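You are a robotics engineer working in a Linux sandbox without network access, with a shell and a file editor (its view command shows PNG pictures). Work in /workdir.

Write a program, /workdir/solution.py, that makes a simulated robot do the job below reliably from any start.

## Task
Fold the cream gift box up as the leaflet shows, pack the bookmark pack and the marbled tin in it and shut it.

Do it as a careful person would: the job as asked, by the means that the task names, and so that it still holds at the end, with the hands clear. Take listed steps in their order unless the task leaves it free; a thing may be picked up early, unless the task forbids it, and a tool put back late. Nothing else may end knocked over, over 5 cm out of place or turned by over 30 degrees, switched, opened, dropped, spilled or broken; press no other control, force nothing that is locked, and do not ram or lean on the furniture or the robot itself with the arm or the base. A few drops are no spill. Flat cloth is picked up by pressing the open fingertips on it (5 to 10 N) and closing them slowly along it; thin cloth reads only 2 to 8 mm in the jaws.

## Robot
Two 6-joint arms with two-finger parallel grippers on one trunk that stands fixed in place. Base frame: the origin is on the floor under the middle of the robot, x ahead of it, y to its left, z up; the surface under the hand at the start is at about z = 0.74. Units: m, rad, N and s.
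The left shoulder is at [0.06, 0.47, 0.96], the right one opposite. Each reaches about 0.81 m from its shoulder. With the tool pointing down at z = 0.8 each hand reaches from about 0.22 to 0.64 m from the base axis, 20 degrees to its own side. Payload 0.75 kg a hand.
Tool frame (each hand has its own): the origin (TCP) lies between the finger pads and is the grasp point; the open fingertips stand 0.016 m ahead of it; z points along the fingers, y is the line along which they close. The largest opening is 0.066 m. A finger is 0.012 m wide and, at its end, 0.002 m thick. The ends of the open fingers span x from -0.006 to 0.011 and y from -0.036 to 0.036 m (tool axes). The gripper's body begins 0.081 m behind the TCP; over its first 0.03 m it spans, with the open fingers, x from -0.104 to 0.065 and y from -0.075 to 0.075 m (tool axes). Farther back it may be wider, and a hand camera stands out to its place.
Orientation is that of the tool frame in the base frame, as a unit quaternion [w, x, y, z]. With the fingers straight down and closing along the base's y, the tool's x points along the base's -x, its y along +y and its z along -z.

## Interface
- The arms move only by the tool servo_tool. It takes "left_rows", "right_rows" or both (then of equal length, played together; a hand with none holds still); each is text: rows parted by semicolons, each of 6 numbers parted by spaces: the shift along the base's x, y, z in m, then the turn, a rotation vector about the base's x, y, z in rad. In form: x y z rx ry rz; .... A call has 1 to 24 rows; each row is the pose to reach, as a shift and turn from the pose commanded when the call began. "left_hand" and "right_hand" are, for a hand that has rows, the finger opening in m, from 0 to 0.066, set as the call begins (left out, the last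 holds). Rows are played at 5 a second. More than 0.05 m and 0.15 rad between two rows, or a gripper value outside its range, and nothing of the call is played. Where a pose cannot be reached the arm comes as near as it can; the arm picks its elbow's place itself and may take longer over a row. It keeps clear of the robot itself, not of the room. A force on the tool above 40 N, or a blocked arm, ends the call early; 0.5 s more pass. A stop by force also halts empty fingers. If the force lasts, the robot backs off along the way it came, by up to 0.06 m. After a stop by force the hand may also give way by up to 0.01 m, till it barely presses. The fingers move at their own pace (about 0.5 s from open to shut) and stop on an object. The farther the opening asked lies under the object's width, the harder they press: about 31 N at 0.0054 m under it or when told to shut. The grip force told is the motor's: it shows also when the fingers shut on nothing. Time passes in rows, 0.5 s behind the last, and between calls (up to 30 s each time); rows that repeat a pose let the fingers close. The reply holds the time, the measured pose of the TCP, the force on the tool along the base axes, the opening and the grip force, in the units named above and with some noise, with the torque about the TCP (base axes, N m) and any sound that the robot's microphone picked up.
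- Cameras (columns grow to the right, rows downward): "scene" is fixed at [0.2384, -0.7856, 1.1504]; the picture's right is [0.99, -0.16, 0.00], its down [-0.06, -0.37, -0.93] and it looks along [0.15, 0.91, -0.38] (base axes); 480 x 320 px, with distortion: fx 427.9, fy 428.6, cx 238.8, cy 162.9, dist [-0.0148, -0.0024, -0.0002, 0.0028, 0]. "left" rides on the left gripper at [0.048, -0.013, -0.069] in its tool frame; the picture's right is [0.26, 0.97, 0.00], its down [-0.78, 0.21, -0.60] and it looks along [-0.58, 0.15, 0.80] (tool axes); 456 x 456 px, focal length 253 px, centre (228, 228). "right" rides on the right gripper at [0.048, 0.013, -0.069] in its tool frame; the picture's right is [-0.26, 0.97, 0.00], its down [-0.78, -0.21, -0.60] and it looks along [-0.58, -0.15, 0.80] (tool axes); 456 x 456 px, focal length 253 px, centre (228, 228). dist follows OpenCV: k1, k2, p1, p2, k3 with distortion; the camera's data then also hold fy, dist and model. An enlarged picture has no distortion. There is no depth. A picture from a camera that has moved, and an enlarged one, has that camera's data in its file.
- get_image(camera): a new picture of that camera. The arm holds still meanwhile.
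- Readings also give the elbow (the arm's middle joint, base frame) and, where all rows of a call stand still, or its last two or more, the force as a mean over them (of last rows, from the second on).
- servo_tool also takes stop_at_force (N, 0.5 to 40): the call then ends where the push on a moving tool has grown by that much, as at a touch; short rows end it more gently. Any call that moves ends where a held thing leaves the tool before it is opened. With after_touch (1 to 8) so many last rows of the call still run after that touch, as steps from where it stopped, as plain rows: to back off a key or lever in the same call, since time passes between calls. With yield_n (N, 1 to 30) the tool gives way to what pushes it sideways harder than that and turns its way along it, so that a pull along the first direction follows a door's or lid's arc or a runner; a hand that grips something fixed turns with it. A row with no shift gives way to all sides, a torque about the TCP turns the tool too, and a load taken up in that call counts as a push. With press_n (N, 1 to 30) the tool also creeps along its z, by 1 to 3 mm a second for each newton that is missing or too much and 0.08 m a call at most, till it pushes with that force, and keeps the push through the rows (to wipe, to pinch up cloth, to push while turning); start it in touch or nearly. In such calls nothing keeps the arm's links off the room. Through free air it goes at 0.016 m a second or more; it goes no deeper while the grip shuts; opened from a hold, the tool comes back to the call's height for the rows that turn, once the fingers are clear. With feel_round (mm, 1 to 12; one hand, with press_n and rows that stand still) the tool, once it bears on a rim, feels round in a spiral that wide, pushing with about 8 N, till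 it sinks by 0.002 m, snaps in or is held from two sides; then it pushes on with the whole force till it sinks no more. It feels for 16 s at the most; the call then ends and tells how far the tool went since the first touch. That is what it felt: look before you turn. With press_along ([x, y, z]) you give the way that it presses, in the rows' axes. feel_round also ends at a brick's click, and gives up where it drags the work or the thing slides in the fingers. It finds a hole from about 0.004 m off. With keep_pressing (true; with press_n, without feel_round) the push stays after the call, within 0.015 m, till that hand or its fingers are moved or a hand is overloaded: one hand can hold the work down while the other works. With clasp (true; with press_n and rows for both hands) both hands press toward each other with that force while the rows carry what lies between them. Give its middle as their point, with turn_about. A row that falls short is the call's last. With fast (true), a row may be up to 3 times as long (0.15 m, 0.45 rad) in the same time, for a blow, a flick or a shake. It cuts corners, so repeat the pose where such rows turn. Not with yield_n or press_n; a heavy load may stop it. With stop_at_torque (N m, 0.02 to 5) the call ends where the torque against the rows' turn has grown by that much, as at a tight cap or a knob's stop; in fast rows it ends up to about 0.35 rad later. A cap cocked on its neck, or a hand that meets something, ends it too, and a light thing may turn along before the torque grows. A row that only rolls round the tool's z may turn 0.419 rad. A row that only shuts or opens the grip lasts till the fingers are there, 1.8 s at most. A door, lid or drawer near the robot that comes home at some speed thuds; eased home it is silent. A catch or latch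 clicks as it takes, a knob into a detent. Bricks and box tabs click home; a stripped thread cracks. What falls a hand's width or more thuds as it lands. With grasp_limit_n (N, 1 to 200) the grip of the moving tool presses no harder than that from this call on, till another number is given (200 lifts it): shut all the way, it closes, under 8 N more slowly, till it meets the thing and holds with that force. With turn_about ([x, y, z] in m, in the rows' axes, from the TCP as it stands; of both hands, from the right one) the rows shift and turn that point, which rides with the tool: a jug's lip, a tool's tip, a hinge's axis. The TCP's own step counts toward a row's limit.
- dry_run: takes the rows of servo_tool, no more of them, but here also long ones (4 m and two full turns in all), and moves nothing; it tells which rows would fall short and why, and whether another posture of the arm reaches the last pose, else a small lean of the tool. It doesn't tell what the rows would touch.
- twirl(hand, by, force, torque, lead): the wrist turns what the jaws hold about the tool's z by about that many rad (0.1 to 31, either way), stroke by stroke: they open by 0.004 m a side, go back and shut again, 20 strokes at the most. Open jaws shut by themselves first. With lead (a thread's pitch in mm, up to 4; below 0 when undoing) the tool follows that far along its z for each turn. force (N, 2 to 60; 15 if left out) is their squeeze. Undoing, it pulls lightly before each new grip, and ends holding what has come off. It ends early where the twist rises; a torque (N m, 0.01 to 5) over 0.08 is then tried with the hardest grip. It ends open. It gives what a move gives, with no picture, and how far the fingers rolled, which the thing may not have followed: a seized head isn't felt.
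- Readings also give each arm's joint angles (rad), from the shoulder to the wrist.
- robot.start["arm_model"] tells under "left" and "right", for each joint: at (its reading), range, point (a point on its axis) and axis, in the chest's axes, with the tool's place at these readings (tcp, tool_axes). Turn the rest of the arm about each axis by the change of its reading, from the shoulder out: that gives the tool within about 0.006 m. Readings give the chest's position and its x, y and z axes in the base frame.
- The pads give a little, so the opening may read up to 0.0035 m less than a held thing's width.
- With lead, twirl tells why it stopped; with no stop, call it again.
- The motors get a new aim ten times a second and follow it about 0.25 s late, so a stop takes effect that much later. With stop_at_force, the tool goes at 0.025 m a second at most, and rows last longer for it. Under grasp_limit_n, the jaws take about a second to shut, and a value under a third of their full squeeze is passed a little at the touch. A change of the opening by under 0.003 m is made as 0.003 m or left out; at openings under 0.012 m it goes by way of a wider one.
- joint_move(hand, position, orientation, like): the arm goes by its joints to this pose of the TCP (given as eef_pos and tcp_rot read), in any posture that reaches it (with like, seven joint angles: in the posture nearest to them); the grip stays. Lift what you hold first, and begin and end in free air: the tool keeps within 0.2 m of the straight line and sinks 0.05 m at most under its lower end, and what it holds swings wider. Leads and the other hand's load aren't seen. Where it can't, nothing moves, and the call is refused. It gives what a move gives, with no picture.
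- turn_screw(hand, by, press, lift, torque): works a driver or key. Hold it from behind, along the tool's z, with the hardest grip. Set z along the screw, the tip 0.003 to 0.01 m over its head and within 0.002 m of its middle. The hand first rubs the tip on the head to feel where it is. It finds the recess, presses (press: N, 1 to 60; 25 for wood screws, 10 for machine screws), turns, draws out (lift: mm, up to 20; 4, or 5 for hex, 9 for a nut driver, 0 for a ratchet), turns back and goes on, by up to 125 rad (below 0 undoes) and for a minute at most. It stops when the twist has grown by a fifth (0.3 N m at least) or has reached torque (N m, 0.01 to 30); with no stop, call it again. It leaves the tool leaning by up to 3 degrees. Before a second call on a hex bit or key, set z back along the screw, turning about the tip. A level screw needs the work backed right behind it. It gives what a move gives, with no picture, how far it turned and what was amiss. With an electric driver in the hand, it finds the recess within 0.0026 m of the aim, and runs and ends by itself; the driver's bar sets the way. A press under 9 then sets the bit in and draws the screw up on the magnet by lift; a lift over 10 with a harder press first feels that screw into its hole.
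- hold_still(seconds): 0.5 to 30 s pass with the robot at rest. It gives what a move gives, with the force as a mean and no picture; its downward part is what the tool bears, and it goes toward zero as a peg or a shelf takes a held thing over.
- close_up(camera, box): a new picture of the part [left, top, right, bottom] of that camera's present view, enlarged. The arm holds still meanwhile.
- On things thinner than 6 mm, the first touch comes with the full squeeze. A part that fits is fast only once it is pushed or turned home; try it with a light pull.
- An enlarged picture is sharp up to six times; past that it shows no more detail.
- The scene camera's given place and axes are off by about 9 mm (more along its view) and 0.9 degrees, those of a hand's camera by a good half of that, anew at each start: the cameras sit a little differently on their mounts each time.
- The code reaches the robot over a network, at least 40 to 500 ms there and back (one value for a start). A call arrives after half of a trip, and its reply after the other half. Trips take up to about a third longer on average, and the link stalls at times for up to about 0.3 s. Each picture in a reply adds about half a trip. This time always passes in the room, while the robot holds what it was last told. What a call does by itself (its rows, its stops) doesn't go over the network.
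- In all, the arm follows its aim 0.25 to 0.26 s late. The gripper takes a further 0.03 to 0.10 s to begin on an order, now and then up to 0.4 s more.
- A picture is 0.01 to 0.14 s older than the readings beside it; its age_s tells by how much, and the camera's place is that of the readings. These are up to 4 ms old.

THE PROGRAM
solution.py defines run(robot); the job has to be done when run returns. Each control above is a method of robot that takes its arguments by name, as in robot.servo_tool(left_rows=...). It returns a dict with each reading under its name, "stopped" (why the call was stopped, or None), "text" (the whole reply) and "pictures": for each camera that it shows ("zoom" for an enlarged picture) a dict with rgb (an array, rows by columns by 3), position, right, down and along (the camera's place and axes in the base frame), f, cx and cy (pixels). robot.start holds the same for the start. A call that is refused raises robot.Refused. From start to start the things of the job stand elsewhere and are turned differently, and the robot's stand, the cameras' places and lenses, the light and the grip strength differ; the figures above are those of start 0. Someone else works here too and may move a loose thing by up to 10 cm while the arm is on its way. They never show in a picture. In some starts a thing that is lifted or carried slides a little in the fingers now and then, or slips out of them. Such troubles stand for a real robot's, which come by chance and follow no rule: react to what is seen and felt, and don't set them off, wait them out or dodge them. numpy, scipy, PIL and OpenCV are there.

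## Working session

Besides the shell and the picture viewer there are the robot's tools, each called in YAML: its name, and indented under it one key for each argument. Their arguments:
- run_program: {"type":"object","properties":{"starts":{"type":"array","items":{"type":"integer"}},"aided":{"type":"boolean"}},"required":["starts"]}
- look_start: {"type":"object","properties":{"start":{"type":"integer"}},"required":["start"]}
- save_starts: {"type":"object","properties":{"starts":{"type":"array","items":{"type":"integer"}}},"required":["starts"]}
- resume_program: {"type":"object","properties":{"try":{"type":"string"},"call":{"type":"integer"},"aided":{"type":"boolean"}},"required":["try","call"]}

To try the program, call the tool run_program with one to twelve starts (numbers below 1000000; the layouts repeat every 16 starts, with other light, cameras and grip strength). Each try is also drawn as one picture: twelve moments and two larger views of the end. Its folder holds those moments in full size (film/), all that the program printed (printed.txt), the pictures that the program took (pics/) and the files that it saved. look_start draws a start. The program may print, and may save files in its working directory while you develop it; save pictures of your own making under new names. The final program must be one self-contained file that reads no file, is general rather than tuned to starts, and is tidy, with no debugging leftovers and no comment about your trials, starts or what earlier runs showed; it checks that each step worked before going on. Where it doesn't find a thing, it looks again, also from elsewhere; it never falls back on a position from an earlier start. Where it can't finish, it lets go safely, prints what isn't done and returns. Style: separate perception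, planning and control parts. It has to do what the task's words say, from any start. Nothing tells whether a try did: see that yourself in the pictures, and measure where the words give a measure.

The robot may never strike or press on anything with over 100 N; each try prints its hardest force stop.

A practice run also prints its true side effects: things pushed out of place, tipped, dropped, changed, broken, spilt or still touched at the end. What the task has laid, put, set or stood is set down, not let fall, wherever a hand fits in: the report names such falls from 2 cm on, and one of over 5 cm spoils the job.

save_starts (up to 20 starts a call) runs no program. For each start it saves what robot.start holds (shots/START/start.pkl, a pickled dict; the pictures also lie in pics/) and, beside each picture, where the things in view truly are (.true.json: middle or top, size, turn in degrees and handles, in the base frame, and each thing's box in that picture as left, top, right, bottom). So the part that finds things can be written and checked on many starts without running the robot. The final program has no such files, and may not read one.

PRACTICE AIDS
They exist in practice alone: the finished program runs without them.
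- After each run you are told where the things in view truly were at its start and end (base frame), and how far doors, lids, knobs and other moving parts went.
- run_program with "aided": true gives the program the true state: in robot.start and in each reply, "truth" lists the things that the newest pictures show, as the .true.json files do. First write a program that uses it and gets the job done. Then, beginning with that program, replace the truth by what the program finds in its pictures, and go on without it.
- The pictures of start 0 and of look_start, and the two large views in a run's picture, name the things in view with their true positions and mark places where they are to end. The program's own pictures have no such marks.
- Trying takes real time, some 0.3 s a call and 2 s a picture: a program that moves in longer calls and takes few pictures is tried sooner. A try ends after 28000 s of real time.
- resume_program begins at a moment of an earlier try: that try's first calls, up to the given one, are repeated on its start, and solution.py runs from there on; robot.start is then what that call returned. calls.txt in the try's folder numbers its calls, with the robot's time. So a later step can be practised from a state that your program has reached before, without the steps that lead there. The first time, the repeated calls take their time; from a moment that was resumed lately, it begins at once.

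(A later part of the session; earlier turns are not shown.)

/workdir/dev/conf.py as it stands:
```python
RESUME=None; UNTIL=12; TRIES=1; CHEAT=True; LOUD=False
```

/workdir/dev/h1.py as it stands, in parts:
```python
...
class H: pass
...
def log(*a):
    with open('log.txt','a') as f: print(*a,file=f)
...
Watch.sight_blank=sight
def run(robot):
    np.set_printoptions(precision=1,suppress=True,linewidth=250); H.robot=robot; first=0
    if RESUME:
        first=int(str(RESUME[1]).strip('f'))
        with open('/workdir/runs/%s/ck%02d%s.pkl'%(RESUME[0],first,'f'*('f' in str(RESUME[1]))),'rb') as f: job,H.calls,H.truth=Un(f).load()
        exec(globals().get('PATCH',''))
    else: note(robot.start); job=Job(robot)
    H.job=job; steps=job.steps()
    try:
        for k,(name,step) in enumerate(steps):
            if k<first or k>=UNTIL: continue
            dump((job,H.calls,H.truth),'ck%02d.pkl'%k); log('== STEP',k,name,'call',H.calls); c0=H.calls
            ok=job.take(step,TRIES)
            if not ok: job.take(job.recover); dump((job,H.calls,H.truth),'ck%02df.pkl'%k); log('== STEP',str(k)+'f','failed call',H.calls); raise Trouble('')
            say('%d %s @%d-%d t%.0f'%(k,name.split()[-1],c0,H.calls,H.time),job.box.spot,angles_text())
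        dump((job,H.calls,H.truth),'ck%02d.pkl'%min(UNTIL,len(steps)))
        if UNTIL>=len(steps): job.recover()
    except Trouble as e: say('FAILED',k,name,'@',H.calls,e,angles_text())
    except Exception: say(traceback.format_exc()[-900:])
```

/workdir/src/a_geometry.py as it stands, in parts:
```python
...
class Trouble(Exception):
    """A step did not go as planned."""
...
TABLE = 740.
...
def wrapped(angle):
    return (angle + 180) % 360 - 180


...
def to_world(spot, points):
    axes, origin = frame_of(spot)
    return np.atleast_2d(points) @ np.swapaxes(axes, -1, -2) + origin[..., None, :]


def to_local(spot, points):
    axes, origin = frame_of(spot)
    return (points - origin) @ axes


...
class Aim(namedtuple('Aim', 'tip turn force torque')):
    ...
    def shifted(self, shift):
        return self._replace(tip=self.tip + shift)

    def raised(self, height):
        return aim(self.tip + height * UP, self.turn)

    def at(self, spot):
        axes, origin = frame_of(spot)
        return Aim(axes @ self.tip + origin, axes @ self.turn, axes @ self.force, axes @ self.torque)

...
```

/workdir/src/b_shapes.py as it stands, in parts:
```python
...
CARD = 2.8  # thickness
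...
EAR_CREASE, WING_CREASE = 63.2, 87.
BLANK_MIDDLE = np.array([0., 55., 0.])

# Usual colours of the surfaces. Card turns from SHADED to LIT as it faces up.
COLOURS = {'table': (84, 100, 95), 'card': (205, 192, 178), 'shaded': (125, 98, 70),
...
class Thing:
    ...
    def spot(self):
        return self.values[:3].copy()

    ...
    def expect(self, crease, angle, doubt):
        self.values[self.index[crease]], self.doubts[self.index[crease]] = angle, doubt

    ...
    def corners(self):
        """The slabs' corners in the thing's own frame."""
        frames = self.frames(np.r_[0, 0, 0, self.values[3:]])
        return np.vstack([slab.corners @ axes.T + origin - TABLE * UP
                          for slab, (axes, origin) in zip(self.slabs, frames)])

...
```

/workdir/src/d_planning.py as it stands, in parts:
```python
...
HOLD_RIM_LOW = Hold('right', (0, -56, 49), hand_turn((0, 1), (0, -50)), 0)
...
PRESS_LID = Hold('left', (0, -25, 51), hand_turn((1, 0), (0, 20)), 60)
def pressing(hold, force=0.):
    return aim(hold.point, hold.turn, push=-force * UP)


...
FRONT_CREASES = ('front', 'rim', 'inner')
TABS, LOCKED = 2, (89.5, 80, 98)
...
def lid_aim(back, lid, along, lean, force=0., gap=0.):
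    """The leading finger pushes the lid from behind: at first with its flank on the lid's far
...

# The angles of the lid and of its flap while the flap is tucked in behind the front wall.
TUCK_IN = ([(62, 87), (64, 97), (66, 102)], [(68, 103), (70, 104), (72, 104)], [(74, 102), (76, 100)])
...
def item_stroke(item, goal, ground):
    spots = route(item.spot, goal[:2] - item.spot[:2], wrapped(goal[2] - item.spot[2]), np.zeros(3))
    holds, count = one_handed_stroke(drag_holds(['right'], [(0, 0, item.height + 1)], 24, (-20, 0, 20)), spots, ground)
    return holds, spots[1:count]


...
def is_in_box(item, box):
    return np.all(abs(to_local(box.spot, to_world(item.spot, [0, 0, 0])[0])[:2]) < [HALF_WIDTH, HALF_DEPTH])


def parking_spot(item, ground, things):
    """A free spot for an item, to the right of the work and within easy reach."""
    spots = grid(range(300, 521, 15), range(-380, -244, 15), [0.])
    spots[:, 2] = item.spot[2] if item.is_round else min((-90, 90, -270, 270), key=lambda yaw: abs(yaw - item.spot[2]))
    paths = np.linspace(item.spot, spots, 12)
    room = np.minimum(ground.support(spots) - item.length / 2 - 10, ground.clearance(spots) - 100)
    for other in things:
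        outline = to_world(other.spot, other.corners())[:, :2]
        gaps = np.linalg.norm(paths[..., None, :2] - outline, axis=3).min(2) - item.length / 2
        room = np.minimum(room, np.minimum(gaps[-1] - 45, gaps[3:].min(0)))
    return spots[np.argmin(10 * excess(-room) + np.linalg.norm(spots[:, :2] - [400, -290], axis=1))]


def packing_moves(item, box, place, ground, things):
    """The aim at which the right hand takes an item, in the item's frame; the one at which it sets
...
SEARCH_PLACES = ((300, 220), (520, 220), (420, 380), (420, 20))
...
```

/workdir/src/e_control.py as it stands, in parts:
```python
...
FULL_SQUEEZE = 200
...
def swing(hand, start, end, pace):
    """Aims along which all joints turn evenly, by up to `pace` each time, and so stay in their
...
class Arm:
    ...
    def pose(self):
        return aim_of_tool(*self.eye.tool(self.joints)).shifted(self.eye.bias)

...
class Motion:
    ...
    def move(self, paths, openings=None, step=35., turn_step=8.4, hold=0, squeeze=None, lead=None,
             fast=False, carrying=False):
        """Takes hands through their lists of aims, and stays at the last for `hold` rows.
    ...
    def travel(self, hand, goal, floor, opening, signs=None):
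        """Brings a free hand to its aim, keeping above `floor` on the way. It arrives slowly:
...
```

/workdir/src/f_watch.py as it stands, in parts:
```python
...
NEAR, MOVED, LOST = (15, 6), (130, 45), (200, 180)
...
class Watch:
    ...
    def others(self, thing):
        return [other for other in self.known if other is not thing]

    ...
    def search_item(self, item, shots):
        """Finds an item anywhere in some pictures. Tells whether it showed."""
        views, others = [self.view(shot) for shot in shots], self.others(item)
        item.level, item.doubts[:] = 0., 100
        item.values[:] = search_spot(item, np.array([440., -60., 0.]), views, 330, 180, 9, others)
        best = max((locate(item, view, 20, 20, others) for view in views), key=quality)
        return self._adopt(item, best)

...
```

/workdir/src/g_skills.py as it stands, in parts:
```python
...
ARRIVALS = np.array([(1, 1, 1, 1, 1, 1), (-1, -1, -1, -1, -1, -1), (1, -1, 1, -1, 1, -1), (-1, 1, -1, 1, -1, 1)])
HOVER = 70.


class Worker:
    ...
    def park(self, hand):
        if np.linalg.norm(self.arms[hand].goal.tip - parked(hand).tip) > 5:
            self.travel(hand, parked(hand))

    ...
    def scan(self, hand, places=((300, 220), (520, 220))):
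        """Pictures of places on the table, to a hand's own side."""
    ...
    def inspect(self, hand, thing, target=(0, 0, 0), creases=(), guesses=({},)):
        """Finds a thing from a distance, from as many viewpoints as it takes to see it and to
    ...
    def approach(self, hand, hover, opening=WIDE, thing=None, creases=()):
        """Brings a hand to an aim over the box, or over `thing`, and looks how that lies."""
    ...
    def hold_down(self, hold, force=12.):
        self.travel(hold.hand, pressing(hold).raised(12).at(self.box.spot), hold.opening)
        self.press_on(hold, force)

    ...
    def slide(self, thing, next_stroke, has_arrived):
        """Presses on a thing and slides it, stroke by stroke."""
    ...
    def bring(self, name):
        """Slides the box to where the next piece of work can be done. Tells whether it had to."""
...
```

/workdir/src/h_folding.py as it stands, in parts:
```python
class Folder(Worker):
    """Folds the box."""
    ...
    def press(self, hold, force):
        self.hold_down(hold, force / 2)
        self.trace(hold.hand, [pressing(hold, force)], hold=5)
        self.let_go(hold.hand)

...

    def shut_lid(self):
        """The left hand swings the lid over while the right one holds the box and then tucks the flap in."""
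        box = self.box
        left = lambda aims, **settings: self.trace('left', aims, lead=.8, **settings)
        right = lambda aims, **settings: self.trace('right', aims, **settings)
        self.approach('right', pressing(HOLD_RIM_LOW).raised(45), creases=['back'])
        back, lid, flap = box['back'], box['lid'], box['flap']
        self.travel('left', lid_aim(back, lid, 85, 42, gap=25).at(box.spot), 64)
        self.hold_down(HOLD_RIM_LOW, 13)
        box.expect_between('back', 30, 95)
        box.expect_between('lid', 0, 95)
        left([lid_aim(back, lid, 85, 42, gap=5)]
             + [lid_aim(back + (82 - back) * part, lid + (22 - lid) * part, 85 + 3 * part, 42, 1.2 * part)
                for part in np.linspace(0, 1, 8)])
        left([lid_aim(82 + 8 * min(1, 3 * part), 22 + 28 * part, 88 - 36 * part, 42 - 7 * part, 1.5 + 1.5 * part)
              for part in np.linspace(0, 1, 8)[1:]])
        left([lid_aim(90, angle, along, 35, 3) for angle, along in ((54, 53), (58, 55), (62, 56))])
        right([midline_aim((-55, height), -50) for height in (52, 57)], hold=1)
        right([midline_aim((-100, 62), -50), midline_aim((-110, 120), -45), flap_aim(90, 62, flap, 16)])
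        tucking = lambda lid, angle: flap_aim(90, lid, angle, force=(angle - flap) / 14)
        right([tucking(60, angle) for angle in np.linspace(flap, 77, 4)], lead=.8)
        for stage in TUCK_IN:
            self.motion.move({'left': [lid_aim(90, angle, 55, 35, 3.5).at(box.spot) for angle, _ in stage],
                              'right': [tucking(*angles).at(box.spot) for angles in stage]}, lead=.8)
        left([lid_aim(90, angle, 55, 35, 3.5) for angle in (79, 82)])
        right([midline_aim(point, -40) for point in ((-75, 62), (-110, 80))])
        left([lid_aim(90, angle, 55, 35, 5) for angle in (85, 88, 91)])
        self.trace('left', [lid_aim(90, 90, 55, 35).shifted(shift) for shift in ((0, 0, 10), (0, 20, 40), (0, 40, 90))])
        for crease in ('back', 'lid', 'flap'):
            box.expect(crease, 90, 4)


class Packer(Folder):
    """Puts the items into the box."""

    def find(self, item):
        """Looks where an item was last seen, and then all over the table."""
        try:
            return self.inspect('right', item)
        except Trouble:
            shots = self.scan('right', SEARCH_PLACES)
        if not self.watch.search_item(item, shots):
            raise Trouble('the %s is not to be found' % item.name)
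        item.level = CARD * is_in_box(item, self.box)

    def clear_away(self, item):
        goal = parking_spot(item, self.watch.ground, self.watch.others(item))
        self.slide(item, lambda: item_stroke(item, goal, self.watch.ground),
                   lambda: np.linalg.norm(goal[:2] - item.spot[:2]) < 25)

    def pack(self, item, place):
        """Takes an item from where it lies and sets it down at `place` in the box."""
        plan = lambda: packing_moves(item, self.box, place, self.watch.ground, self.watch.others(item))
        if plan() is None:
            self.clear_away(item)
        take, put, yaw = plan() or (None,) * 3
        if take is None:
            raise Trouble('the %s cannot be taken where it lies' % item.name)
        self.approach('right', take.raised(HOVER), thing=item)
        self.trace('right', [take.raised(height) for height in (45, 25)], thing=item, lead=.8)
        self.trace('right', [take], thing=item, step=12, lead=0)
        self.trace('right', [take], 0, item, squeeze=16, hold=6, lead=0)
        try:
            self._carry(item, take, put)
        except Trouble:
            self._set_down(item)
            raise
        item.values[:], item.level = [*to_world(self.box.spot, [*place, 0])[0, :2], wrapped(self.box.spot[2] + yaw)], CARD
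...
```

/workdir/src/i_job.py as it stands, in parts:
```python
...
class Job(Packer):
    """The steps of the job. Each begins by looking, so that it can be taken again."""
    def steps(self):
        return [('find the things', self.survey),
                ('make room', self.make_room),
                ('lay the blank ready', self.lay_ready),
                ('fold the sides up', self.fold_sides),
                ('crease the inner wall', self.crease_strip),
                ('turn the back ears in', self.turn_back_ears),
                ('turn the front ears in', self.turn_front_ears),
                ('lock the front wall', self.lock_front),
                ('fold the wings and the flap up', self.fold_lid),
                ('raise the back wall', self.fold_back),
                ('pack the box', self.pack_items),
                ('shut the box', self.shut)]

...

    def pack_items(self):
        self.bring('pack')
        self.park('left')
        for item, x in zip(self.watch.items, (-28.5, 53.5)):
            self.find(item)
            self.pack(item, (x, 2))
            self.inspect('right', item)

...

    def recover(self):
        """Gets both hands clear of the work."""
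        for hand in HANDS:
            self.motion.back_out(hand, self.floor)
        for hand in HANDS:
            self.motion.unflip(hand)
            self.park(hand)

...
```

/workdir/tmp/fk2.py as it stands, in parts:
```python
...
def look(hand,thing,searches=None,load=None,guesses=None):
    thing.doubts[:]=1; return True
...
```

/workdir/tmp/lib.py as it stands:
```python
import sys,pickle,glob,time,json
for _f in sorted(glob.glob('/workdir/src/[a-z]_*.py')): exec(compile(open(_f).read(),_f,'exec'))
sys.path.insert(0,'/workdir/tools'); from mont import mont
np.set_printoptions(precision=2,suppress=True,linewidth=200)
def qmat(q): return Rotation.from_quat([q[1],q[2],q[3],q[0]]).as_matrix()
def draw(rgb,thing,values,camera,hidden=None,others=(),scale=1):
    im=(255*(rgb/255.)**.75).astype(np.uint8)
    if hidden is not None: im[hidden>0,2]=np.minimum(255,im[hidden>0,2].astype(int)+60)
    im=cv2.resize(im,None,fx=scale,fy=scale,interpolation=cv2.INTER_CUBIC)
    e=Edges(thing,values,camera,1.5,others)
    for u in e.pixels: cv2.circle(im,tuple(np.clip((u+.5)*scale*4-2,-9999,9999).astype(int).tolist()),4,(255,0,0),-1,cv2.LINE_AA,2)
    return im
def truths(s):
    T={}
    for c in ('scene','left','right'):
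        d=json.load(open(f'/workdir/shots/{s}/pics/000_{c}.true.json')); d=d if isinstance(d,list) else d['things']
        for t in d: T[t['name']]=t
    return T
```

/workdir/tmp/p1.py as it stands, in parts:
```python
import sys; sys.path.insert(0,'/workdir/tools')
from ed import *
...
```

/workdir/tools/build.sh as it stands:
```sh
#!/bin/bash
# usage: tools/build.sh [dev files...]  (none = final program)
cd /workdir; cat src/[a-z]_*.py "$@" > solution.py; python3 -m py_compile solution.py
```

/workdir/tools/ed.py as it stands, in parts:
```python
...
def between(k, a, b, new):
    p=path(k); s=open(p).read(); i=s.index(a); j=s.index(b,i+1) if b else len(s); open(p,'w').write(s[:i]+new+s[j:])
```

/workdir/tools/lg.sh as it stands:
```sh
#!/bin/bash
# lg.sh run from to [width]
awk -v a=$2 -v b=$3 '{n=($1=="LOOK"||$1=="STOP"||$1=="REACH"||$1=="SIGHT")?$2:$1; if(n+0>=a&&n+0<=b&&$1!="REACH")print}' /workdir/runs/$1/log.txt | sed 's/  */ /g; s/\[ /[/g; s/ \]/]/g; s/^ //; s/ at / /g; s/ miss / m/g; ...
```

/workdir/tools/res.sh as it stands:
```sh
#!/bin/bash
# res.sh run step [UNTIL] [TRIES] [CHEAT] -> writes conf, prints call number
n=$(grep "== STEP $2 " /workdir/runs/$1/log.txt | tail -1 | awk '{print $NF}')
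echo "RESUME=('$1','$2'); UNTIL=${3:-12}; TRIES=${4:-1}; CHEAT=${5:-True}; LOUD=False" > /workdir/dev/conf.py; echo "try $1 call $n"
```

```bash
cd /workdir; grep "== STEP" runs/062_start1/log.txt | tr '\n' ';'; echo; n=$(grep "== STEP 10 " runs/062_start1/log.txt | awk '{print $NF}'); tools/lg.sh 062_start1 $n 9999 170 | grep -v "^[0-9]* t.* L n" | head -60; cat tmp/fake.py; cat tmp/fk2.py
```

```text
== STEP 0 find the things call 0;== STEP 1 make room call 47;== STEP 2 lay the blank ready call 47;== STEP 3 fold the sides up call 84;== STEP 4 crease the inner wall call 162;== STEP 5 turn the back ears in call 175;== STEP 6 turn the front ears in call 208;== STEP 7 lock the front wall call 258;== STEP 8 fold the wings and the flap up call 293;== STEP 9 raise the back wall call 360;== STEP 10 pack the box call 406;== STEP 11 shut the box call 449;
LOOK 406 l box ok=1 q=0.77 n=353 tries=1 cpu0.8 spot [388.8 8.3 -2.3] d[-0.4 0.1 0.1] bias [0. -0.1 -0.3] err [-1.2 0.6 0.2] fr=91/90~1 ri=80/81~2 in=98/98~1 ba=36/36~2 f
409 t720 R n7 [101.1 -291.2 206.6] m[0.3 -0.9 0.1] w65.6 F[10. 2. -1.] | fr=90 ri=81 in=98 ba=36 fl=50 ns=89 nbe=91 nw=90 ffe=90 fbe=92 fw=91
410 t721 R n3 [99.8 -291.3 183.9] m[-0.9 -1.1 -0.7] w65.6 F[1. 1. 4.] | fr=90 ri=81 in=98 ba=36 fl=50 ns=89 nbe=91 nw=90 ffe=90 fbe=92 fw=91
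LOOK 411 r bookmark pack ok=1 q=0.84 n=60 tries=1 cpu0.0 spot [484.6 -273.8 56.] d[0.1 0.1 -0.] bias [-0.1 -0.1 -0.1] true [484. -275. 749.] 56
412 t726 R n18 [107.4 -279.7 97.4] m[0.1 -1.8 1.4] w65.6 F[1. -1. 3.] | fr=90 ri=81 in=98 ba=36 fl=50 nbe=91 nw=90 fs=92 ffe=90 fbe=92 fw=91
413 t727 R n3 [107.4 -279.2 75.2] m[0.1 -1.2 1.2] w65.6 F[1. 2. 4.] | fr=90 ri=81 in=98 ba=36 fl=50 nbe=91 nw=90 fs=92 ffe=90 fbe=92 fw=91
LOOK 414 r bookmark pack ok=1 q=0.85 n=60 tries=1 cpu0.0 spot [484.5 -273.1 56.1] d[-0.1 0.7 0.1] bias [-0. -0.3 1.2] true [484. -275. 749.] 56
415 t729 R n2 [108.3 -278.5 30.7] m[1.1 -1.3 1.7] w65.6 F[2. 1. 3.] | fr=90 ri=81 in=98 ba=36 fl=50 nbe=91 nw=90 fs=92 ffe=90 fbe=92 fw=91
416 t730 R n3 [107.4 -277.9 4.4] m[0.3 -0.7 0.4] w65.6 F[2. 0. 3.] | fr=90 ri=81 in=98 ba=36 fl=50 nbe=91 nw=90 fs=92 ffe=90 fbe=92 fw=91
417 t734 R n7 [105.7 -277.9 1.7] m[-1.5 -0.7 -2.3] w41.3 F[2. 1. 4.] | fr=90 ri=81 in=98 ba=36 fl=50 nbe=91 nw=90 fs=92 ffe=90 fbe=92 fw=91
418 t737 R n15 [-29.1 0.4 76.3] m[-0.6 -1.6 1.5] w41.3 F[-8. -14. -0.] | fr=90 ri=81 in=98 ba=36 fl=50 ns=89 nbe=91 nw=90 fs=92 ffe=90 fbe=92
LOOK 419 r box ok=1 q=0.72 n=35 tries=1 cpu0.3 spot [387.8 9. -2.3] d[-1. 0.7 0.1] bias [0.5 -0.3 0.4] err [-2.2 1.3 0.3] fr=90/90~2 ri=81/81~2 in=98/98~2 ba=36/36~2 fl=5
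420 t740 R n3 [-26.6 0.3 45.2] m[1.9 -1.7 3.4] w41.3 F[1. 2. 3.] | fr=90 ri=81 in=98 ba=36 fl=50 ns=89 nbe=91 nw=90 fs=92 ffe=90 fbe=92
421 t741 R n3 [-28.2 1.7 6.8] m[0.3 -0.3 0.] w41.3 F[1. 1. 3.] | fr=90 ri=81 in=98 ba=36 fl=50 ns=89 nbe=91 nw=90 fs=92 ffe=90 fbe=92
422 t743 R n5 [-29.1 0.4 82.4] m[-0.6 -1.6 -4.4] w53.3 F[1. 2. -7.] | fr=90 ri=81 in=98 ba=36 fl=50 ns=89 nbe=91 nw=90 fs=92 ffe=90 fbe=92
423 t744 R n4 [-44.7 1.7 207.2] m[-2.5 0.2 0.7] w66.0 F[7. 17. 1.] | fr=90 ri=81 in=98 ba=36 fl=50 ns=89 nbe=91 nw=90 ffe=90 fbe=92 fw=91
424 t746 R n3 [-42.3 0.2 186.3] m[-0.1 -1.2 1.7] w66.0 F[0. 1. 4.] | fr=90 ri=81 in=98 ba=36 fl=50 ns=89 nbe=91 nw=90 fs=92 ffe=90 fbe=92
LOOK 425 r bookmark pack ok=1 q=0.84 n=60 tries=1 cpu0.0 spot [359.9 12.8 87.7] d[0.5 0.6 -0.] bias [-0. -0. 0.8] true [361. 12. 752.] 88
426 t748 R n6 [-76.4 -226. 209.] m[-0.1 1.3 2.5] w66.0 F[5. 8. -0.] | fr=90 ri=81 in=98 ba=36 fl=50 ns=89 nbe=91 nw=90 ffe=90 fbe=92 fw=91
427 t750 R n3 [-77.8 -226.7 185.5] m[-1.5 0.7 1.] w66.0 F[-0. 1. 3.] | fr=90 ri=81 in=98 ba=36 fl=50 ns=89 nbe=91 nw=90 ffe=90 fbe=92 fw=91
LOOK 428 r tin ok=1 q=0.66 n=36 tries=1 cpu0.0 spot [303.2 -228.4 -3.2] d[0.6 0.4 -3.8] bias [-0.3 -0.1 -0.4] true [303. -230. 750.] -14
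429 t753 R n8 [-73.5 -240. 99.] m[1.6 0.6 1.7] w66.0 F[1. 1. 4.] | fr=90 ri=81 in=98 ba=36 fl=50 ns=89 nbe=91 nw=90 ffe=90 fbe=92 fw=91
430 t754 R n3 [-74.5 -239.9 75.4] m[0.7 0.7 0.1] w66.0 F[1. 1. 5.] | fr=90 ri=81 in=98 ba=36 fl=50 ns=89 nbe=91 nw=90 fs=92 ffe=90 fw=91
LOOK 431 r tin ok=1 q=0.73 n=36 tries=1 cpu0.0 spot [303.7 -228.6 -14.6] d[0.5 -0.2 -11.5] bias [-0.3 0.1 -1.8] true [303. -230. 750.] -14
432 t756 R n3 [-74.5 -240.6 30.1] m[0.1 0.2 -0.2] w66.0 F[0. 1. 4.] | fr=90 ri=81 in=98 ba=36 fl=50 ns=89 nbe=91 nw=90 fs=92 ffe=90 fw=91
433 t758 R n3 [-75. -240.2 5.6] m[-0.4 0.5 0.3] w66.0 F[1. 2. 5.] | fr=90 ri=81 in=98 ba=36 fl=50 ns=89 nbe=91 nw=90 fs=92 ffe=90 fw=91
434 t760 R n7 [-75. -240.7 4.7] m[-0.4 0. -0.6] w49.3 F[-1. -4. 4.] | fr=90 ri=81 in=98 ba=36 fl=50 ns=89 nbe=91 nw=90 fs=92 ffe=90 fw=91
435 t764 R n13 [53.2 1.7 78.5] m[-0.3 -0.3 2.4] w49.3 F[-10. -15. -0.] | fr=90 ri=81 in=98 ba=36 fl=50 ns=89 nbe=91 fs=92 ffe=90 fbe=92 fw=91
LOOK 436 r box ok=1 q=0.70 n=69 tries=1 cpu0.3 spot [389.4 9. -2.8] d[1.6 0. -0.6] bias [-0.1 0. 0.2] err [-0.6 1.3 -0.3] fr=91/90~1 ri=80/81~2 in=98/98~1 ba=37/36~2 fl=5
437 t766 R n2 [53.3 4.2 47.2] m[-0.2 2.2 4.1] w49.3 F[1. 2. 3.] | fr=90 ri=81 in=98 ba=36 fl=50 ns=89 nbe=91 fs=92 ffe=90 fbe=92 fw=91
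438 t767 R n3 [54.2 2.9 10.8] m[0.7 0.9 2.7] w49.3 F[2. 2. 6.] | fr=90 ri=81 in=98 ba=36 fl=50 ns=89 nbe=91 fs=92 ffe=90 fbe=92 fw=91
439 t769 R n5 [53.2 1.2 86.2] m[-0.3 -0.8 -1.9] w61.3 F[11. 19. -2.] | fr=90 ri=81 in=98 ba=36 fl=50 ns=89 nbe=91 fs=92 ffe=90 fbe=92 fw=91
440 t772 R n7 [54.4 -11.6 206.3] m[0.2 0.1 -0.3] w66.0 F[14. 16. 2.] | fr=90 ri=81 in=98 ba=36 fl=50 nbe=91 nw=90 fs=92 ffe=90 fbe=92 fw=91
441 t773 R n3 [53. -11.2 181.9] m[-1.1 0.5 -2.7] w66.0 F[5. 6. 4.] | fr=90 ri=81 in=98 ba=36 fl=50 nbe=91 nw=90 fs=92 ffe=90 fbe=92 fw=91
LOOK 442 r tin ok=0 q=0.48 n=36 tries=2 cpu0.0 spot [443.7 8.7 -14.4] d[0.8 0.4 -1.5] bias [-0.1 0. 0.2] true [446. 9. 753.] -12
443 t777 R n24 [-168.7 -247.7 102.4] m[-93.8 -302.2 -213.3] w66.0 F[3. 6. -2.] | fr=90 ri=81 in=98 ba=36 fl=50 ns=89 nbe=91 nw=90 ffe=90 fbe=92 fw=91 right OOR: row 13 (r
444 t778 R n9 [-170.2 -249.2 102.] m[-95.3 -303.7 -213.7] w65.9 F[4. 6. -1.] | fr=90 ri=81 in=98 ba=36 fl=50 ns=89 nbe=91 nw=90 ffe=90 fbe=92 fw=91 right OOR: row 1 (row 
445 t784 R n24 [-140.6 -159.3 159.2] m[-65.7 -213.9 -134.5] w66.0 F[-2. -8. -1.] | fr=90 ri=81 in=98 ba=36 fl=50 ns=89 nbe=91 nw=90 ffe=90 fbe=92 fw=91
446 t790 R n24 [-113.2 -70.3 217.3] m[-38.2 -124.9 -76.4] w66.0 F[-3. -10. -2.] | fr=90 ri=81 in=98 ba=36 fl=50 ns=89 nbe=91 nw=90 ffe=90 fbe=92 fw=91
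447 t795 R n24 [-86.4 17.4 273.3] m[-11.4 -37.1 -20.4] w66.0 F[-3. -14. -4.] | fr=90 ri=81 in=98 ba=36 fl=50 ns=89 nbe=91 nw=90 ffe=90 fbe=92 fw=91
448 t798 R n10 [-79.4 40.4 273.8] m[-4.5 -14.1 -19.9] w66.0 F[5. 21. 4.] | fr=90 ri=81 in=98 ba=36 fl=50 ns=89 nbe=91 nw=90 ffe=90 fbe=92 fw=91
LOOK 449 r tin ok=1 q=0.70 n=36 tries=1 cpu0.0 spot [444.5 8.9 -14.6] d[1.6 0.5 -1.7] bias [-0.1 -0. -0.2] true [446. 9. 753.] -12
450 t801 R n24 [-239.7 -272.5 112.7] m[-239.7 -216.5 -3.3] w66.0 F[-0. 6. -1.] | fr=90 ri=81 in=98 ba=36 fl=50 ns=89 nbe=91 nw=90 fs=92 fbe=92 fw=91 right OOR: row 4 (row
451 t804 R n12 [-158.3 -157.1 148.] m[-158.3 -101.1 32.] w66.0 F[-1. -4. 2.] | fr=90 ri=81 in=98 ba=36 fl=50 ns=89 nbe=91 nw=90 ffe=90 fbe=92 fw=91 right OOR: row 4 (row 
452 t806 R n24 [-125.9 -153.1 134.6] m[-125.9 -97.1 40.6] w66.0 F[-3. -5. 3.] | fr=90 ri=81 in=98 ba=36 fl=50 ns=89 nbe=91 nw=90 fs=92 ffe=90 fw=91 right OOR: row 5 (row 
453 t807 R n11 [-123.4 -150. 133.8] m[-123.4 -94. 39.8] w66.0 F[-3. -5. 2.] | fr=90 ri=81 in=98 ba=36 fl=50 ns=89 nbe=91 nw=90 fs=92 ffe=90 fw=91 right OOR: row 1 (row 1:
LOOK 454 r box ok=1 q=0.88 n=231 tries=1 cpu0.3 spot [389.7 9.1 -2.5] d[0.4 0.1 0.4] bias [0.1 0. 1.1] err [-0.3 1.4 0.1] fr=88/90~1 ri=80/81~2 in=98/98~2 ba=37/36~1 fl=5
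457 t813 R n12 [-104.1 -148.2 164.8] m[-104.1 -92.2 81.8] w0.0 F[-4. -6. 1.] | fr=90 ri=81 in=98 ba=36 fl=50 ns=89 nbe=91 nw=90 ffe=90 fbe=92 fw=91 right OOR: row 2 (row 
458 t814 R n24 [-92.1 -142.6 159.6] m[-92.1 -86.6 98.6] w0.0 F[-4. -4. 0.] | fr=90 ri=81 in=98 ba=36 fl=50 ns=89 nbe=91 nw=90 ffe=90 fbe=92 fw=91 right OOR: row 2 (row 2:
459 t815 R n8 [-91.7 -141.3 158.2] m[-91.7 -85.3 97.2] w0.0 F[-4. -5. 2.] | fr=90 ri=81 in=98 ba=36 fl=50 ns=89 nbe=91 nw=90 ffe=90 fbe=92 fw=91 right OOR: row 1 (row 1: 
460 t816 R n9 [-91.9 -141.3 156.6] m[-91.9 -85.3 107.6] w0.0 F[-4. -5. 2.] | fr=90 ri=81 in=98 ba=36 fl=50 ns=89 nbe=91 nw=90 ffe=90 fbe=92 fw=91 right OOR: row 1 (row 1:
464 t824 R n8 [-90.5 -139.5 157.5] m[-90.5 -84.5 100.5] w0.0 F[-3. -5. 1.] | fr=90 ri=81 in=98 ba=63 li=4 fl=50 ns=89 nbe=91 nw=90 fs=92 fbe=91 fw=91 right OOR: row 1 (ro
465 t825 R n10 [-90.4 -138.3 156.2] m[-90.4 -65.4 45.2] w0.0 F[-2. -4. 2.] | fr=90 ri=81 in=98 ba=63 li=4 fl=50 ns=89 nbe=91 nw=90 fs=92 fbe=91 fw=91 right OOR: row 1 (ro
466 t828 R n9 [-13.9 -60.9 87.6] m[-13.9 -0.1 -4.9] w0.0 F[-6. -6. 3.] | fr=90 ri=81 in=98 ba=63 li=4 fl=50 ns=89 nbe=91 nw=90 fs=92 fbe=91 fw=91 right OOR: row 9 (row 9:
471 t833 R n3 [-4.5 -53.5 78.5] m[-4.5 56.5 -1.5] w0.0 F[-4. -4. 3.] | fr=90 ri=81 in=98 ba=60 li=5 fl=54 ns=89 nbe=91 nw=90 fs=92 fbe=91 fw=91 right OOR: row 1 (row 1: j
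476 t842 R n9 [-0.3 -15.7 238.6] m[-0.9 -2. -8.] w66.0 F[1. 2. -4.] | fr=90 ri=81 in=98 ba=37 fl=52 ns=89 nbe=91 nw=90 fs=92 fbe=91 fw=91
477 t843 R n3 [-0.1 -14.9 220.] m[-0.7 -1.3 -4.6] w66.0 F[0. 1. 4.] | fr=90 ri=81 in=98 ba=37 fl=52 ns=89 nbe=91 nw=90 fs=92 fbe=91 fw=91
LOOK 478 r box ok=0 q=0.10 n=249 tries=2 cpu1.4 spot [474.8 -92.1 -23.4] d[85.1 -101.2 -21.] bias [0.1 0. 1.1] err [97.8 35.4 -20.] fr=89/90~2 ri=81/81~2 in=98/98~2 ba=90
479 t847 R n17 [-38.1 2.9 229.5] m[99.7 -55.6 -26.3] w66.0 F[-9. -14. -3.] | fr=90 ri=81 in=98 ba=37 fl=52 ns=89 nbe=91 nw=90 fs=92 fbe=91 fw=91 right OOR: row 5 (row 5: 
480 t850 R n24 [-47.2 9.1 220.1] m[90.6 -49.4 -13.8] w66.0 F[9. 15. 1.] | fr=90 ri=81 in=98 ba=37 fl=52 ns=89 nbe=91 nw=90 fs=92 fbe=91 fw=91 right OOR: row 11 (row 11: j
import sys; sys.path.insert(0,'/workdir/tmp')
from lib import *
class Fake:
    "kinematic stand-in: arms follow exactly; pictures are the start pictures"
    class Refused(Exception): pass
    def __init__(s,k):
        s.start=pickle.load(open(f'/workdir/shots/{k}/start.pkl','rb')); s.p={h:(np.array(s.start[h+'_eef_pos']),qmat(s.start[h+'_tcp_rot'])) for h in HANDS}; s.t=0; s.n=0; s.w={h:.066 for h in HANDS}
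    def servo_tool(s,**k):
        s.n+=1
        for h in HANDS:
            if h+'_rows' in k:
                R=np.array([[float(x) for x in r.split()] for r in k[h+'_rows'].split(';')]); assert len(R)<=24
                d=np.diff(np.vstack([np.zeros(6),R]),axis=0); assert np.linalg.norm(d[:,:3],axis=1).max()<(.15 if k.get('fast') else .05)
                s.p[h]=(s.p[h][0]+R[-1,:3],rotation(R[-1,3:])@s.p[h][1]); s.w[h]=k.get(h+'_hand',s.w[h])
        s.t+=len(R)*.2+.5
        r={'stopped':None,'text':''}
        for h in HANDS: r.update({h+'_eef_pos':s.p[h][0],h+'_tcp_rot':np.roll(Rotation.from_matrix(s.p[h][1]).as_quat(),1),h+'_width':s.w[h]})
        return r
    def get_image(s,camera): return {'text':'','pictures':{camera:s.start['pictures'][camera]}}
if __name__=='__main__':
  for k in (12,7,10):
    r=Fake(k); w=Worker(r); w.watch.sight_blank=lambda shot: print(shot.hand,w.arms[shot.hand].goal.tip,w.arms[shot.hand].joints) or 1
    t=time.time(); w.survey(); print(r.t,r.n,time.time()-t,w.box.spot)
import sys,os; sys.path.insert(0,'/workdir/tmp')
from fake import *
os.makedirs('/tmp/fk',exist_ok=True); os.chdir('/tmp/fk')
d=pickle.load(open('/workdir/runs/058_start%s/survey.pkl'%sys.argv[1],'rb'))
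r=Fake(int(sys.argv[1])); r.start=d['start']; job=Job(r); w=job.watch
w.search_blank(); w.calibration.spots.append(job.box.spot)
shots=[Shot(*s) for s in d['shots']]; seen=set(); S=[]
for s in shots[2:]:
    key=tuple(s.joints)
    if key not in seen: seen.add(key); S.append(s)
print(len(S))
for i,s in enumerate(S):
    if i%7<5: print(w.sight_blank(s),end=' ')
    else: w.survey.append(s)
for it in w.items: t=time.time(); print(w.search_item(it,w.survey[-8:]),it.spot,time.time()-t)
w.map_table(); print(job.box.spot)
def look(hand,thing,searches=None,load=None,guesses=None):
    thing.doubts[:]=1; return True
w.look=look; w.sight_blank=lambda s:True
oc=Folder._claw
def claw(self,site,c,a):
    oc(self,site,c,a); self.box.expect(site.creases[0],c.below+3,2)
Folder._claw=claw
oe=Folder._turn_ear
def ear(self,n,p): oe(self,n,p); self.box.expect(n,springback(p)+2,2)
Folder._turn_ear=ear
Packer._check_grip=lambda s,i:None
os_=Worker._stroke
def st(s,t,h,sp): print("   stroke",t.name,[(x.hand,x.point,x.turn[:,2].round(1)) for x in h],t.spot,sp[-1]); os_(s,t,h,sp)
Worker._stroke=st
for name,step in job.steps()[1:]:
    t=time.time(); step(); print(name,'t=%.0f n=%d cpu %.1f'%(r.t,r.n,time.time()-t),job.box.spot)
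```

```bash
cd /workdir; sed -n 1,110p src/a_geometry.py; cat tools/ed.py
```

```text
"""Folds the gift box, packs the bookmark pack and the tin in it, and shuts it.

Lengths are in mm and forces in N. Joint angles are in rad, all other angles in degrees.
A spot is (x, y, yaw) on the table. In the box's own frame x runs along the front wall,
y from the front wall to the lid and z up from the table.

The parts: geometry, shapes of the things, perception, planning, control, skills, the job.
"""
import copy
import itertools
import re
from collections import namedtuple

import cv2
import numpy as np
from scipy import ndimage
from scipy.optimize import least_squares
from scipy.spatial.transform import Rotation


class Trouble(Exception):
    """A step did not go as planned."""


# ======================================================================================
# Geometry
# ======================================================================================

DEG = np.pi / 180
UP = np.array([0., 0., 1.])
TABLE = 740.
HANDS = ('left', 'right')
SHOULDER = {'left': np.array([60., 470., 960.]), 'right': np.array([60., -470., 960.])}
UPPER_ARM = np.array([59.55, 0., 300.])
FOREARM = 300.
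WRIST_TO_TCP = 199.8
TIP = np.array([2.5, 0., 16.])  # between the fingertips, in the tool frame
WIDE = 66.

# Balls (x, y, z, radius) that fill the hand, in the tool frame.
HAND_BALLS = np.array([(2, 25, 0, 16), (2, -25, 0, 16), (0, 30, -45, 30), (0, -30, -45, 30),
                       (0, 62, -100, 27), (0, -62, -100, 27), (-80, 0, -105, 26),
                       (45, 0, -90, 24), (0, 0, -140, 45), (0, 0, -200, 45)], float)


def sind(angle):
    return np.sin(angle * DEG)


def cosd(angle):
    return np.cos(angle * DEG)


def heading(angle):
    return np.array([cosd(angle), sind(angle)])


def wrapped(angle):
    return (angle + 180) % 360 - 180


def unit(vector):
    return vector / np.maximum(np.linalg.norm(vector, axis=-1, keepdims=True), 1e-9)


def rotation(vector):
    return Rotation.from_rotvec(vector).as_matrix()


def rotvec(matrix):
    return Rotation.from_matrix(matrix).as_rotvec()


def about(axis, radians):
    """Rotation matrices about coordinate axis 0, 1 or 2."""
    i, j = (axis + 1) % 3, (axis + 2) % 3
    matrix = np.zeros(np.shape(radians) + (3, 3))
    matrix[..., axis, axis] = 1
    matrix[..., i, i] = matrix[..., j, j] = np.cos(radians)
    matrix[..., j, i] = np.sin(radians)
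    matrix[..., i, j] = -np.sin(radians)
    return matrix


def frame_of(spot):
    """Axes and origin of one spot or of many."""
    spot = np.asarray(spot, float)
    return about(2, spot[..., 2] * DEG), spot * [1, 1, 0] + TABLE * UP


def to_world(spot, points):
    axes, origin = frame_of(spot)
    return np.atleast_2d(points) @ np.swapaxes(axes, -1, -2) + origin[..., None, :]


def to_local(spot, points):
    axes, origin = frame_of(spot)
    return (points - origin) @ axes


def grid(*axes):
    return np.stack(np.meshgrid(*axes, indexing='ij'), -1).reshape(-1, len(axes)).astype(float)


def arm_frames(hand, joints):
    """The TCP, the tool's axes, and each joint's axis and a point on it."""
    turns = list(itertools.accumulate(map(about, (2, 1, 1, 2, 1, 2), joints), np.matmul))
    shoulder = SHOULDER[hand]
    elbow = shoulder + turns[1] @ UPPER_ARM
    wrist = elbow + FOREARM * turns[2][:, 2]
import glob
def path(k): return glob.glob('/workdir/src/%s_*.py'%k)[0] if len(k)==1 else k
def sub(k, old, new, count=1):
    p=path(k); s=open(p).read(); assert old in s, (p, old[:70]); open(p,'w').write(s.replace(old,new,count))
def between(k, a, b, new):
    p=path(k); s=open(p).read(); i=s.index(a); j=s.index(b,i+1) if b else len(s); open(p,'w').write(s[:i]+new+s[j:])
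```

```bash
cd /workdir; cat > tmp/e1.py <<'EOF'
import sys; sys.path.insert(0,'/workdir/tools'); from ed import *
sub('d','''def parking_spot(item, ground, things):''','''def outline_in(box, item):
    return to_local(box.spot, to_world(item.spot, item.corners()))[:, :2]


def room_for(item, box, items):
    """The corners of the part of the box that an item may take. The first leaves room for the second."""
    first, second = items
    low, high = INSIDE.copy()
    if item is first:
        high[0] -= second.width + 5
    else:
        low[0] = outline_in(box, first)[:, 0].max()
    return np.array([low, high])


def is_packed(item, box, items):
    low, high = room_for(item, box, items)
    outline = outline_in(box, item)
    return np.all(outline > low - 1) and np.all(outline < high + 1)


def parking_spot(item, ground, things):''')
sub('b','''BLANK_MIDDLE = np.array([0., 55., 0.])
''','''BLANK_MIDDLE = np.array([0., 55., 0.])
INSIDE = np.array([(-85., -53.), (85., 60.)])  # what the wings and the flap leave free
''')
sub('d','''# The angles of the lid and of its flap while''','''LID_CREASES = ('back', 'lid', 'flap')
# How these creases come to rest: before the lid was swung over, sprung open again, ajar, and shut.
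LID_STATES = ((36, 0, 48), (42, 22, 50), (48, 45, 55), (75, 65, 70), (88, 78, 92), (88, 91, 90))

# The angles of the lid and of its flap while''')
between('h','    def shut_lid(self):','        left([lid_aim(90, angle, along, 35, 3) for','''    def shut_lid(self):
        """The left hand swings the lid over while the right one holds the box and then tucks the flap in."""
        box = self.box
        left = lambda aims, **settings: self.trace('left', aims, lead=.8, **settings)
        right = lambda aims, **settings: self.trace('right', aims, **settings)
        self.approach('right', pressing(HOLD_RIM_LOW).raised(45), creases=['back'])
        back, lid, flap = (box[crease] for crease in LID_CREASES)
        upright = max(22, lid)
        self.travel('left', lid_aim(back, lid, 85, 42, gap=25).at(box.spot), 64)
        self.hold_down(HOLD_RIM_LOW, 13)
        left([lid_aim(back, lid, 85, 42, gap=5)]
             + [lid_aim(back + (82 - back) * part, lid + (upright - lid) * part, 85 + 3 * part, 42, 1.2 * part)
                for part in np.linspace(0, 1, 8)])
        left([lid_aim(82 + 8 * min(1, 3 * part), max(upright, 22 + 28 * part), 88 - 36 * part, 42 - 7 * part, 1.5 + 1.5 * part)
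              for part in np.linspace(0, 1, 8)[1:]])
''')
between('h','''        self.trace('left', [lid_aim(90, 90, 55, 35).shifted''',None,'''        self.trace('left', [lid_aim(90, 90, 55, 35).shifted(shift) for shift in ((0, 0, 10), (0, 20, 40), (0, 40, 90))])

    def lid_gap(self):
        """Looks by how many degrees the lid stands open."""
        self.park('left')
        for crease, angle in zip(LID_CREASES, LID_STATES[2]):
            self.box.expect(crease, angle, 5)
        self.inspect('right', self.box, (0, 0, 45), ['back', 'lid'], [dict(zip(LID_CREASES, state)) for state in LID_STATES])
        return 180 - self.box['back'] - self.box['lid']


class Packer(Folder):
    """Puts the items into the box."""

    def find(self, item):
        """Looks where an item was last seen, and then all over the table."""
        try:
            self.inspect('right', item)
        except Trouble:
            if not self.watch.search_item(item, self.scan('right', SEARCH_PLACES)):
                raise Trouble('the %s is not to be found' % item.name)
        item.level = CARD * is_in_box(item, self.box)

    def clear_away(self, item):
        goal = parking_spot(item, self.watch.ground, self.watch.others(item))
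        self.slide(item, lambda: item_stroke(item, goal, self.watch.ground),
                   lambda: np.linalg.norm(goal[:2] - item.spot[:2]) < 25)

    def is_packed(self, item):
        self.find(item)
        if item.level and not self.watch.look('right', self.box, (NEAR, MOVED)):
            self.inspect('right', self.box)
        return is_packed(item, self.box, self.watch.items)

    def pack(self, item):
        """Takes an item from where it lies and sets it down in its part of the box."""
        place = room_for(item, self.box, self.watch.items).mean(0)
        plan = lambda: packing_moves(item, self.box, place, self.watch.ground, self.watch.others(item))
        if plan() is None and not item.level:
            self.clear_away(item)
        take, put, yaw = plan() or (None,) * 3
        if take is None:
            raise Trouble('the %s cannot be taken where it lies' % item.name)
        self.approach('right', take.raised(HOVER), thing=item)
        self.trace('right', [take.raised(height) for height in (45, 25)], thing=item, lead=.8)
        self.trace('right', [take], thing=item, step=12, lead=0)
        self.trace('right', [take], 0, item, squeeze=16, hold=6, lead=0)
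        try:
            self._carry(item, take.at(item.spot), put.at(self.box.spot))
            self._look_past(item, put)
            self._set_down(put, self.box)
        except Trouble:
            if self._holds(item):
                self._carry(item, self.arms['right'].goal, take.at(item.spot))
                self._set_down(take, item)
            raise
        item.values[:], item.level = [*to_world(self.box.spot, [*place, 0])[0, :2], wrapped(self.box.spot[2] + yaw)], CARD

    def _holds(self, item):
        return abs(self.arms['right'].opening - item.width) < 6

    def _carry(self, item, start, end):
        """Takes the item in the hand from the aim `start` to just over the aim `end`."""
        start, end = (goal.raised(TABLE + CLEARANCE - goal.tip[2]) for goal in (start, end))
        for path in ([start], swing('right', start, end, .14)):
            if self._holds(item):
                self.motion.move({'right': path}, step=45, carrying=True)
        if not self._holds(item):
            item.values[:2] = self.arms['right'].pose.tip[:2]
            raise Trouble('the %s is not in the hand' % item.name)

    def _look_past(self, item, put):
        """Looks how the box lies under the item in the hand."""
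        for height in (0, 70):
            if height:
                self.trace('right', [put.raised(CLEARANCE + height)], carrying=True)
            if self.watch.look('right', self.box, (NEAR, MOVED), item):
                return
        raise Trouble('the box does not show')

    def _set_down(self, goal, thing):
        """Lowers the item in the hand to an aim in the frame of `thing`, and lets it go."""
        trace = lambda aims, opening=None, **settings: self.trace('right', aims, opening, thing, **settings)
        trace([goal.raised(height) for height in (CLEARANCE - goal.tip[2], 35)], lead=.8, carrying=True)
        trace([goal.raised(12), goal.raised(-1)], step=12, lead=0, carrying=True)
        trace([goal, goal, goal.raised(HOVER + 10)], self.arms['right'].opening + 12, squeeze=FULL_SQUEEZE, lead=0)


''')
sub('g','HOVER = 70.\n','HOVER = 70.\nCLEARANCE = 75.  # of the fingertips over the table while they carry an item\n')
between('i','''                ('pack the box', self.pack_items),''','''                ('shut the box''','''                *(('pack the ' + item.name, functools.partial(self.pack_item, item)) for item in self.watch.items),
''')
between('i','    def pack_items(self):','    def recover(self):','''    def pack_item(self, item):
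        self.bring('pack')
        self.park('left')
        if not self.is_packed(item):
            self.pack(item)
            if not self.is_packed(item):
                raise Trouble('the %s does not lie right' % item.name)

    def shut(self):
        if self.lid_gap() > 30:
            self.bring('shut')
            self.shut_lid()
        elif self.lid_gap() > 4:
            self.press(PRESS_LID, 10)
        if self.lid_gap() > 6:
            raise Trouble('the lid does not stay shut')

''')
sub('a','import copy\n','import copy\nimport functools\n')
sub('i',"elif self.lid_gap() > 4:","else:")
# fake
sub('/workdir/tmp/fake.py',"h+'_width':s.w[h]})","h+'_width':s.w[h],h+'_joint angles':[1]*7})")
sub('/workdir/tmp/fk2.py',"Packer._check_grip=lambda s,i:None","""Packer._holds=lambda s,i:True
def isl(s):
    ok=getattr(s,'lk',False); s.lk=True
    if ok:
        for c,a in zip(FRONT_CREASES,LOCKED): s.box.expect(c,a,1)
    return ok
Folder.is_locked=isl
op=Folder.pinch_tabs_home
Folder.pinch_tabs_home=lambda s: op(s) or True
og=Folder.lid_gap
def lg(s):
    og(s); s.g=getattr(s,'g',0)+1
    for c,a in zip(LID_CREASES,LID_STATES[0 if s.g==1 else -1]): s.box.expect(c,a,1)
    return 180-s.box['back']-s.box['lid']
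Folder.lid_gap=lg""")
EOF
python3 tmp/e1.py; sed -i 's/UNTIL=12/UNTIL=13/' dev/conf.py; sed -i 's/{3:-12}/{3:-13}/' tools/res.sh; tools/build.sh; for k in 12 10; do python3 tmp/fk2.py $k 2>&1 | tail -22; done
```

```text
14
True True True True True True True True True True True [ 296.53 -258.13   18.52] 3.878031015396118
True [ 393.43 -250.08   -3.11] 0.22452259063720703
[386.47  29.63   2.03]
make room t=0 n=0 cpu 0.0 [386.47  29.63   2.03]
   stroke box [('left', array([ 0.  , 50.  ,  3.93]), array([ 0.2, -0.2, -1. ]))] [386.47  29.63   2.03] [391.95 140.03   2.03]
lay the blank ready t=46 n=26 cpu 0.6 [391.95 140.03   2.03]
fold the sides up t=142 n=94 cpu 0.2 [391.95 140.03   2.03]
crease the inner wall t=154 n=103 cpu 0.0 [391.95 140.03   2.03]
turn the back ears in t=200 n=129 cpu 0.1 [391.95 140.03   2.03]
   stroke box [('left', array([ 0.  , 15.  ,  3.62]), array([ 0.1, -0.1, -1. ]))] [391.95 140.03   2.03] [391.95  10.03   2.03]
turn the front ears in t=259 n=164 cpu 0.6 [391.95  10.03   2.03]
lock the front wall t=302 n=195 cpu 0.1 [391.95  10.03   2.03]
fold the wings and the flap up t=385 n=255 cpu 0.2 [391.95  10.03   2.03]
raise the back wall t=413 n=273 cpu 0.1 [391.95  10.03   2.03]
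pack the bookmark pack t=437 n=289 cpu 0.1 [391.95  10.03   2.03]
pack the tin t=457 n=303 cpu 0.5 [391.95  10.03   2.03]
shut the box t=494 n=329 cpu 0.1 [391.95  10.03   2.03]
True True True True True True True True True True True [ 589.96 -313.21   52.45] 3.830141544342041
True [ 615.13 -212.82    2.49] 0.22603368759155273
[498.22 130.8  163.89]
make room t=0 n=0 cpu 0.0 [498.22 130.8  163.89]
   stroke box [('left', array([ 0.  , 50.  ,  3.93]), array([-0.2,  0.2, -1. ]))] [498.22 130.8  163.89] [475.26  82.84 163.89]
   stroke box [('left', array([115.  , -90.  ,   4.72]), array([-0. , -0.6, -0.8])), ('right', array([-115.  ,   90.  ,    4.72]), array([-0.4, -0.4, -0.8]))] [475.26  82.84 163.89] [513.53  17.36  76.72]
   stroke box [('left', array([  0., 140.,   3.]), array([ 0.,  0., -1.])), ('right', array([-115.  ,  -90.  ,    3.93]), array([ 0.2, -0.2, -1. ]))] [513.53  17.36  76.72] [460. -25.   0.]
   stroke box [('left', array([ 0.  , 50.  ,  3.93]), array([ 0.2, -0.2, -1. ]))] [460. -25.   0.] [430. 170.   0.]
lay the blank ready t=93 n=55 cpu 3.2 [430. 170.   0.]
fold the sides up t=188 n=123 cpu 0.2 [430. 170.   0.]
crease the inner wall t=200 n=132 cpu 0.0 [430. 170.   0.]
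   stroke box [('left', (0, 190, 3.5), array([ 0.,  0., -1.])), ('right', (0, -104, 5), array([ 0. ,  0.7, -0.7]))] [430. 170.   0.] [405.22  95.42 -10.  ]
turn the back ears in t=264 n=169 cpu 0.6 [405.22  95.42 -10.  ]
   stroke box [('left', array([ 0.  , 15.  ,  3.62]), array([ 0.1, -0.1, -1. ]))] [405.22  95.42 -10.  ] [390.  10. -10.]
turn the front ears in t=323 n=204 cpu 0.6 [390.  10. -10.]
lock the front wall t=367 n=235 cpu 0.1 [390.  10. -10.]
fold the wings and the flap up t=449 n=295 cpu 0.2 [390.  10. -10.]
raise the back wall t=477 n=313 cpu 0.1 [390.  10. -10.]
   stroke box [('left', array([ 0.  , 15.  ,  3.62]), array([ 0.1, -0.1, -1. ]))] [390.  10. -10.] [430.45 -24.16 -10.  ]
pack the bookmark pack t=513 n=338 cpu 0.4 [430.45 -24.16 -10.  ]
pack the tin t=534 n=352 cpu 0.5 [430.45 -24.16 -10.  ]
shut the box t=572 n=378 cpu 0.1 [430.45 -24.16 -10.  ]
```

```bash
cd /workdir; cat > tmp/e1.py <<'EOF'
import sys; sys.path.insert(0,'/workdir/tools'); from ed import *
sub('h','''                self._set_down(take, item)
            raise
''','''                self._set_down(take, item)
            else:
                item.values[:2] = self.arms['right'].pose.tip[:2]
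            raise
''')
sub('h','''            item.values[:2] = self.arms['right'].pose.tip[:2]
            raise Trouble('the %s is not in the hand' % item.name)''','''            raise Trouble('the %s is not in the hand' % item.name)''')
sub('/workdir/dev/h1.py','''def run(robot):''','''_take=Job.take
def print(*a,**k):
    import builtins
    if a and a[0]=='Trouble:': a=a+('@%d'%H.calls,); log(*a)
    builtins.print(*a,**k)
def run(robot):''')
EOF
python3 tmp/e1.py; echo "RESUME=None; UNTIL=13; TRIES=3; CHEAT=False; LOUD=False" > dev/conf.py; tools/build.sh dev/h1.py
```

```text
(no output)
```

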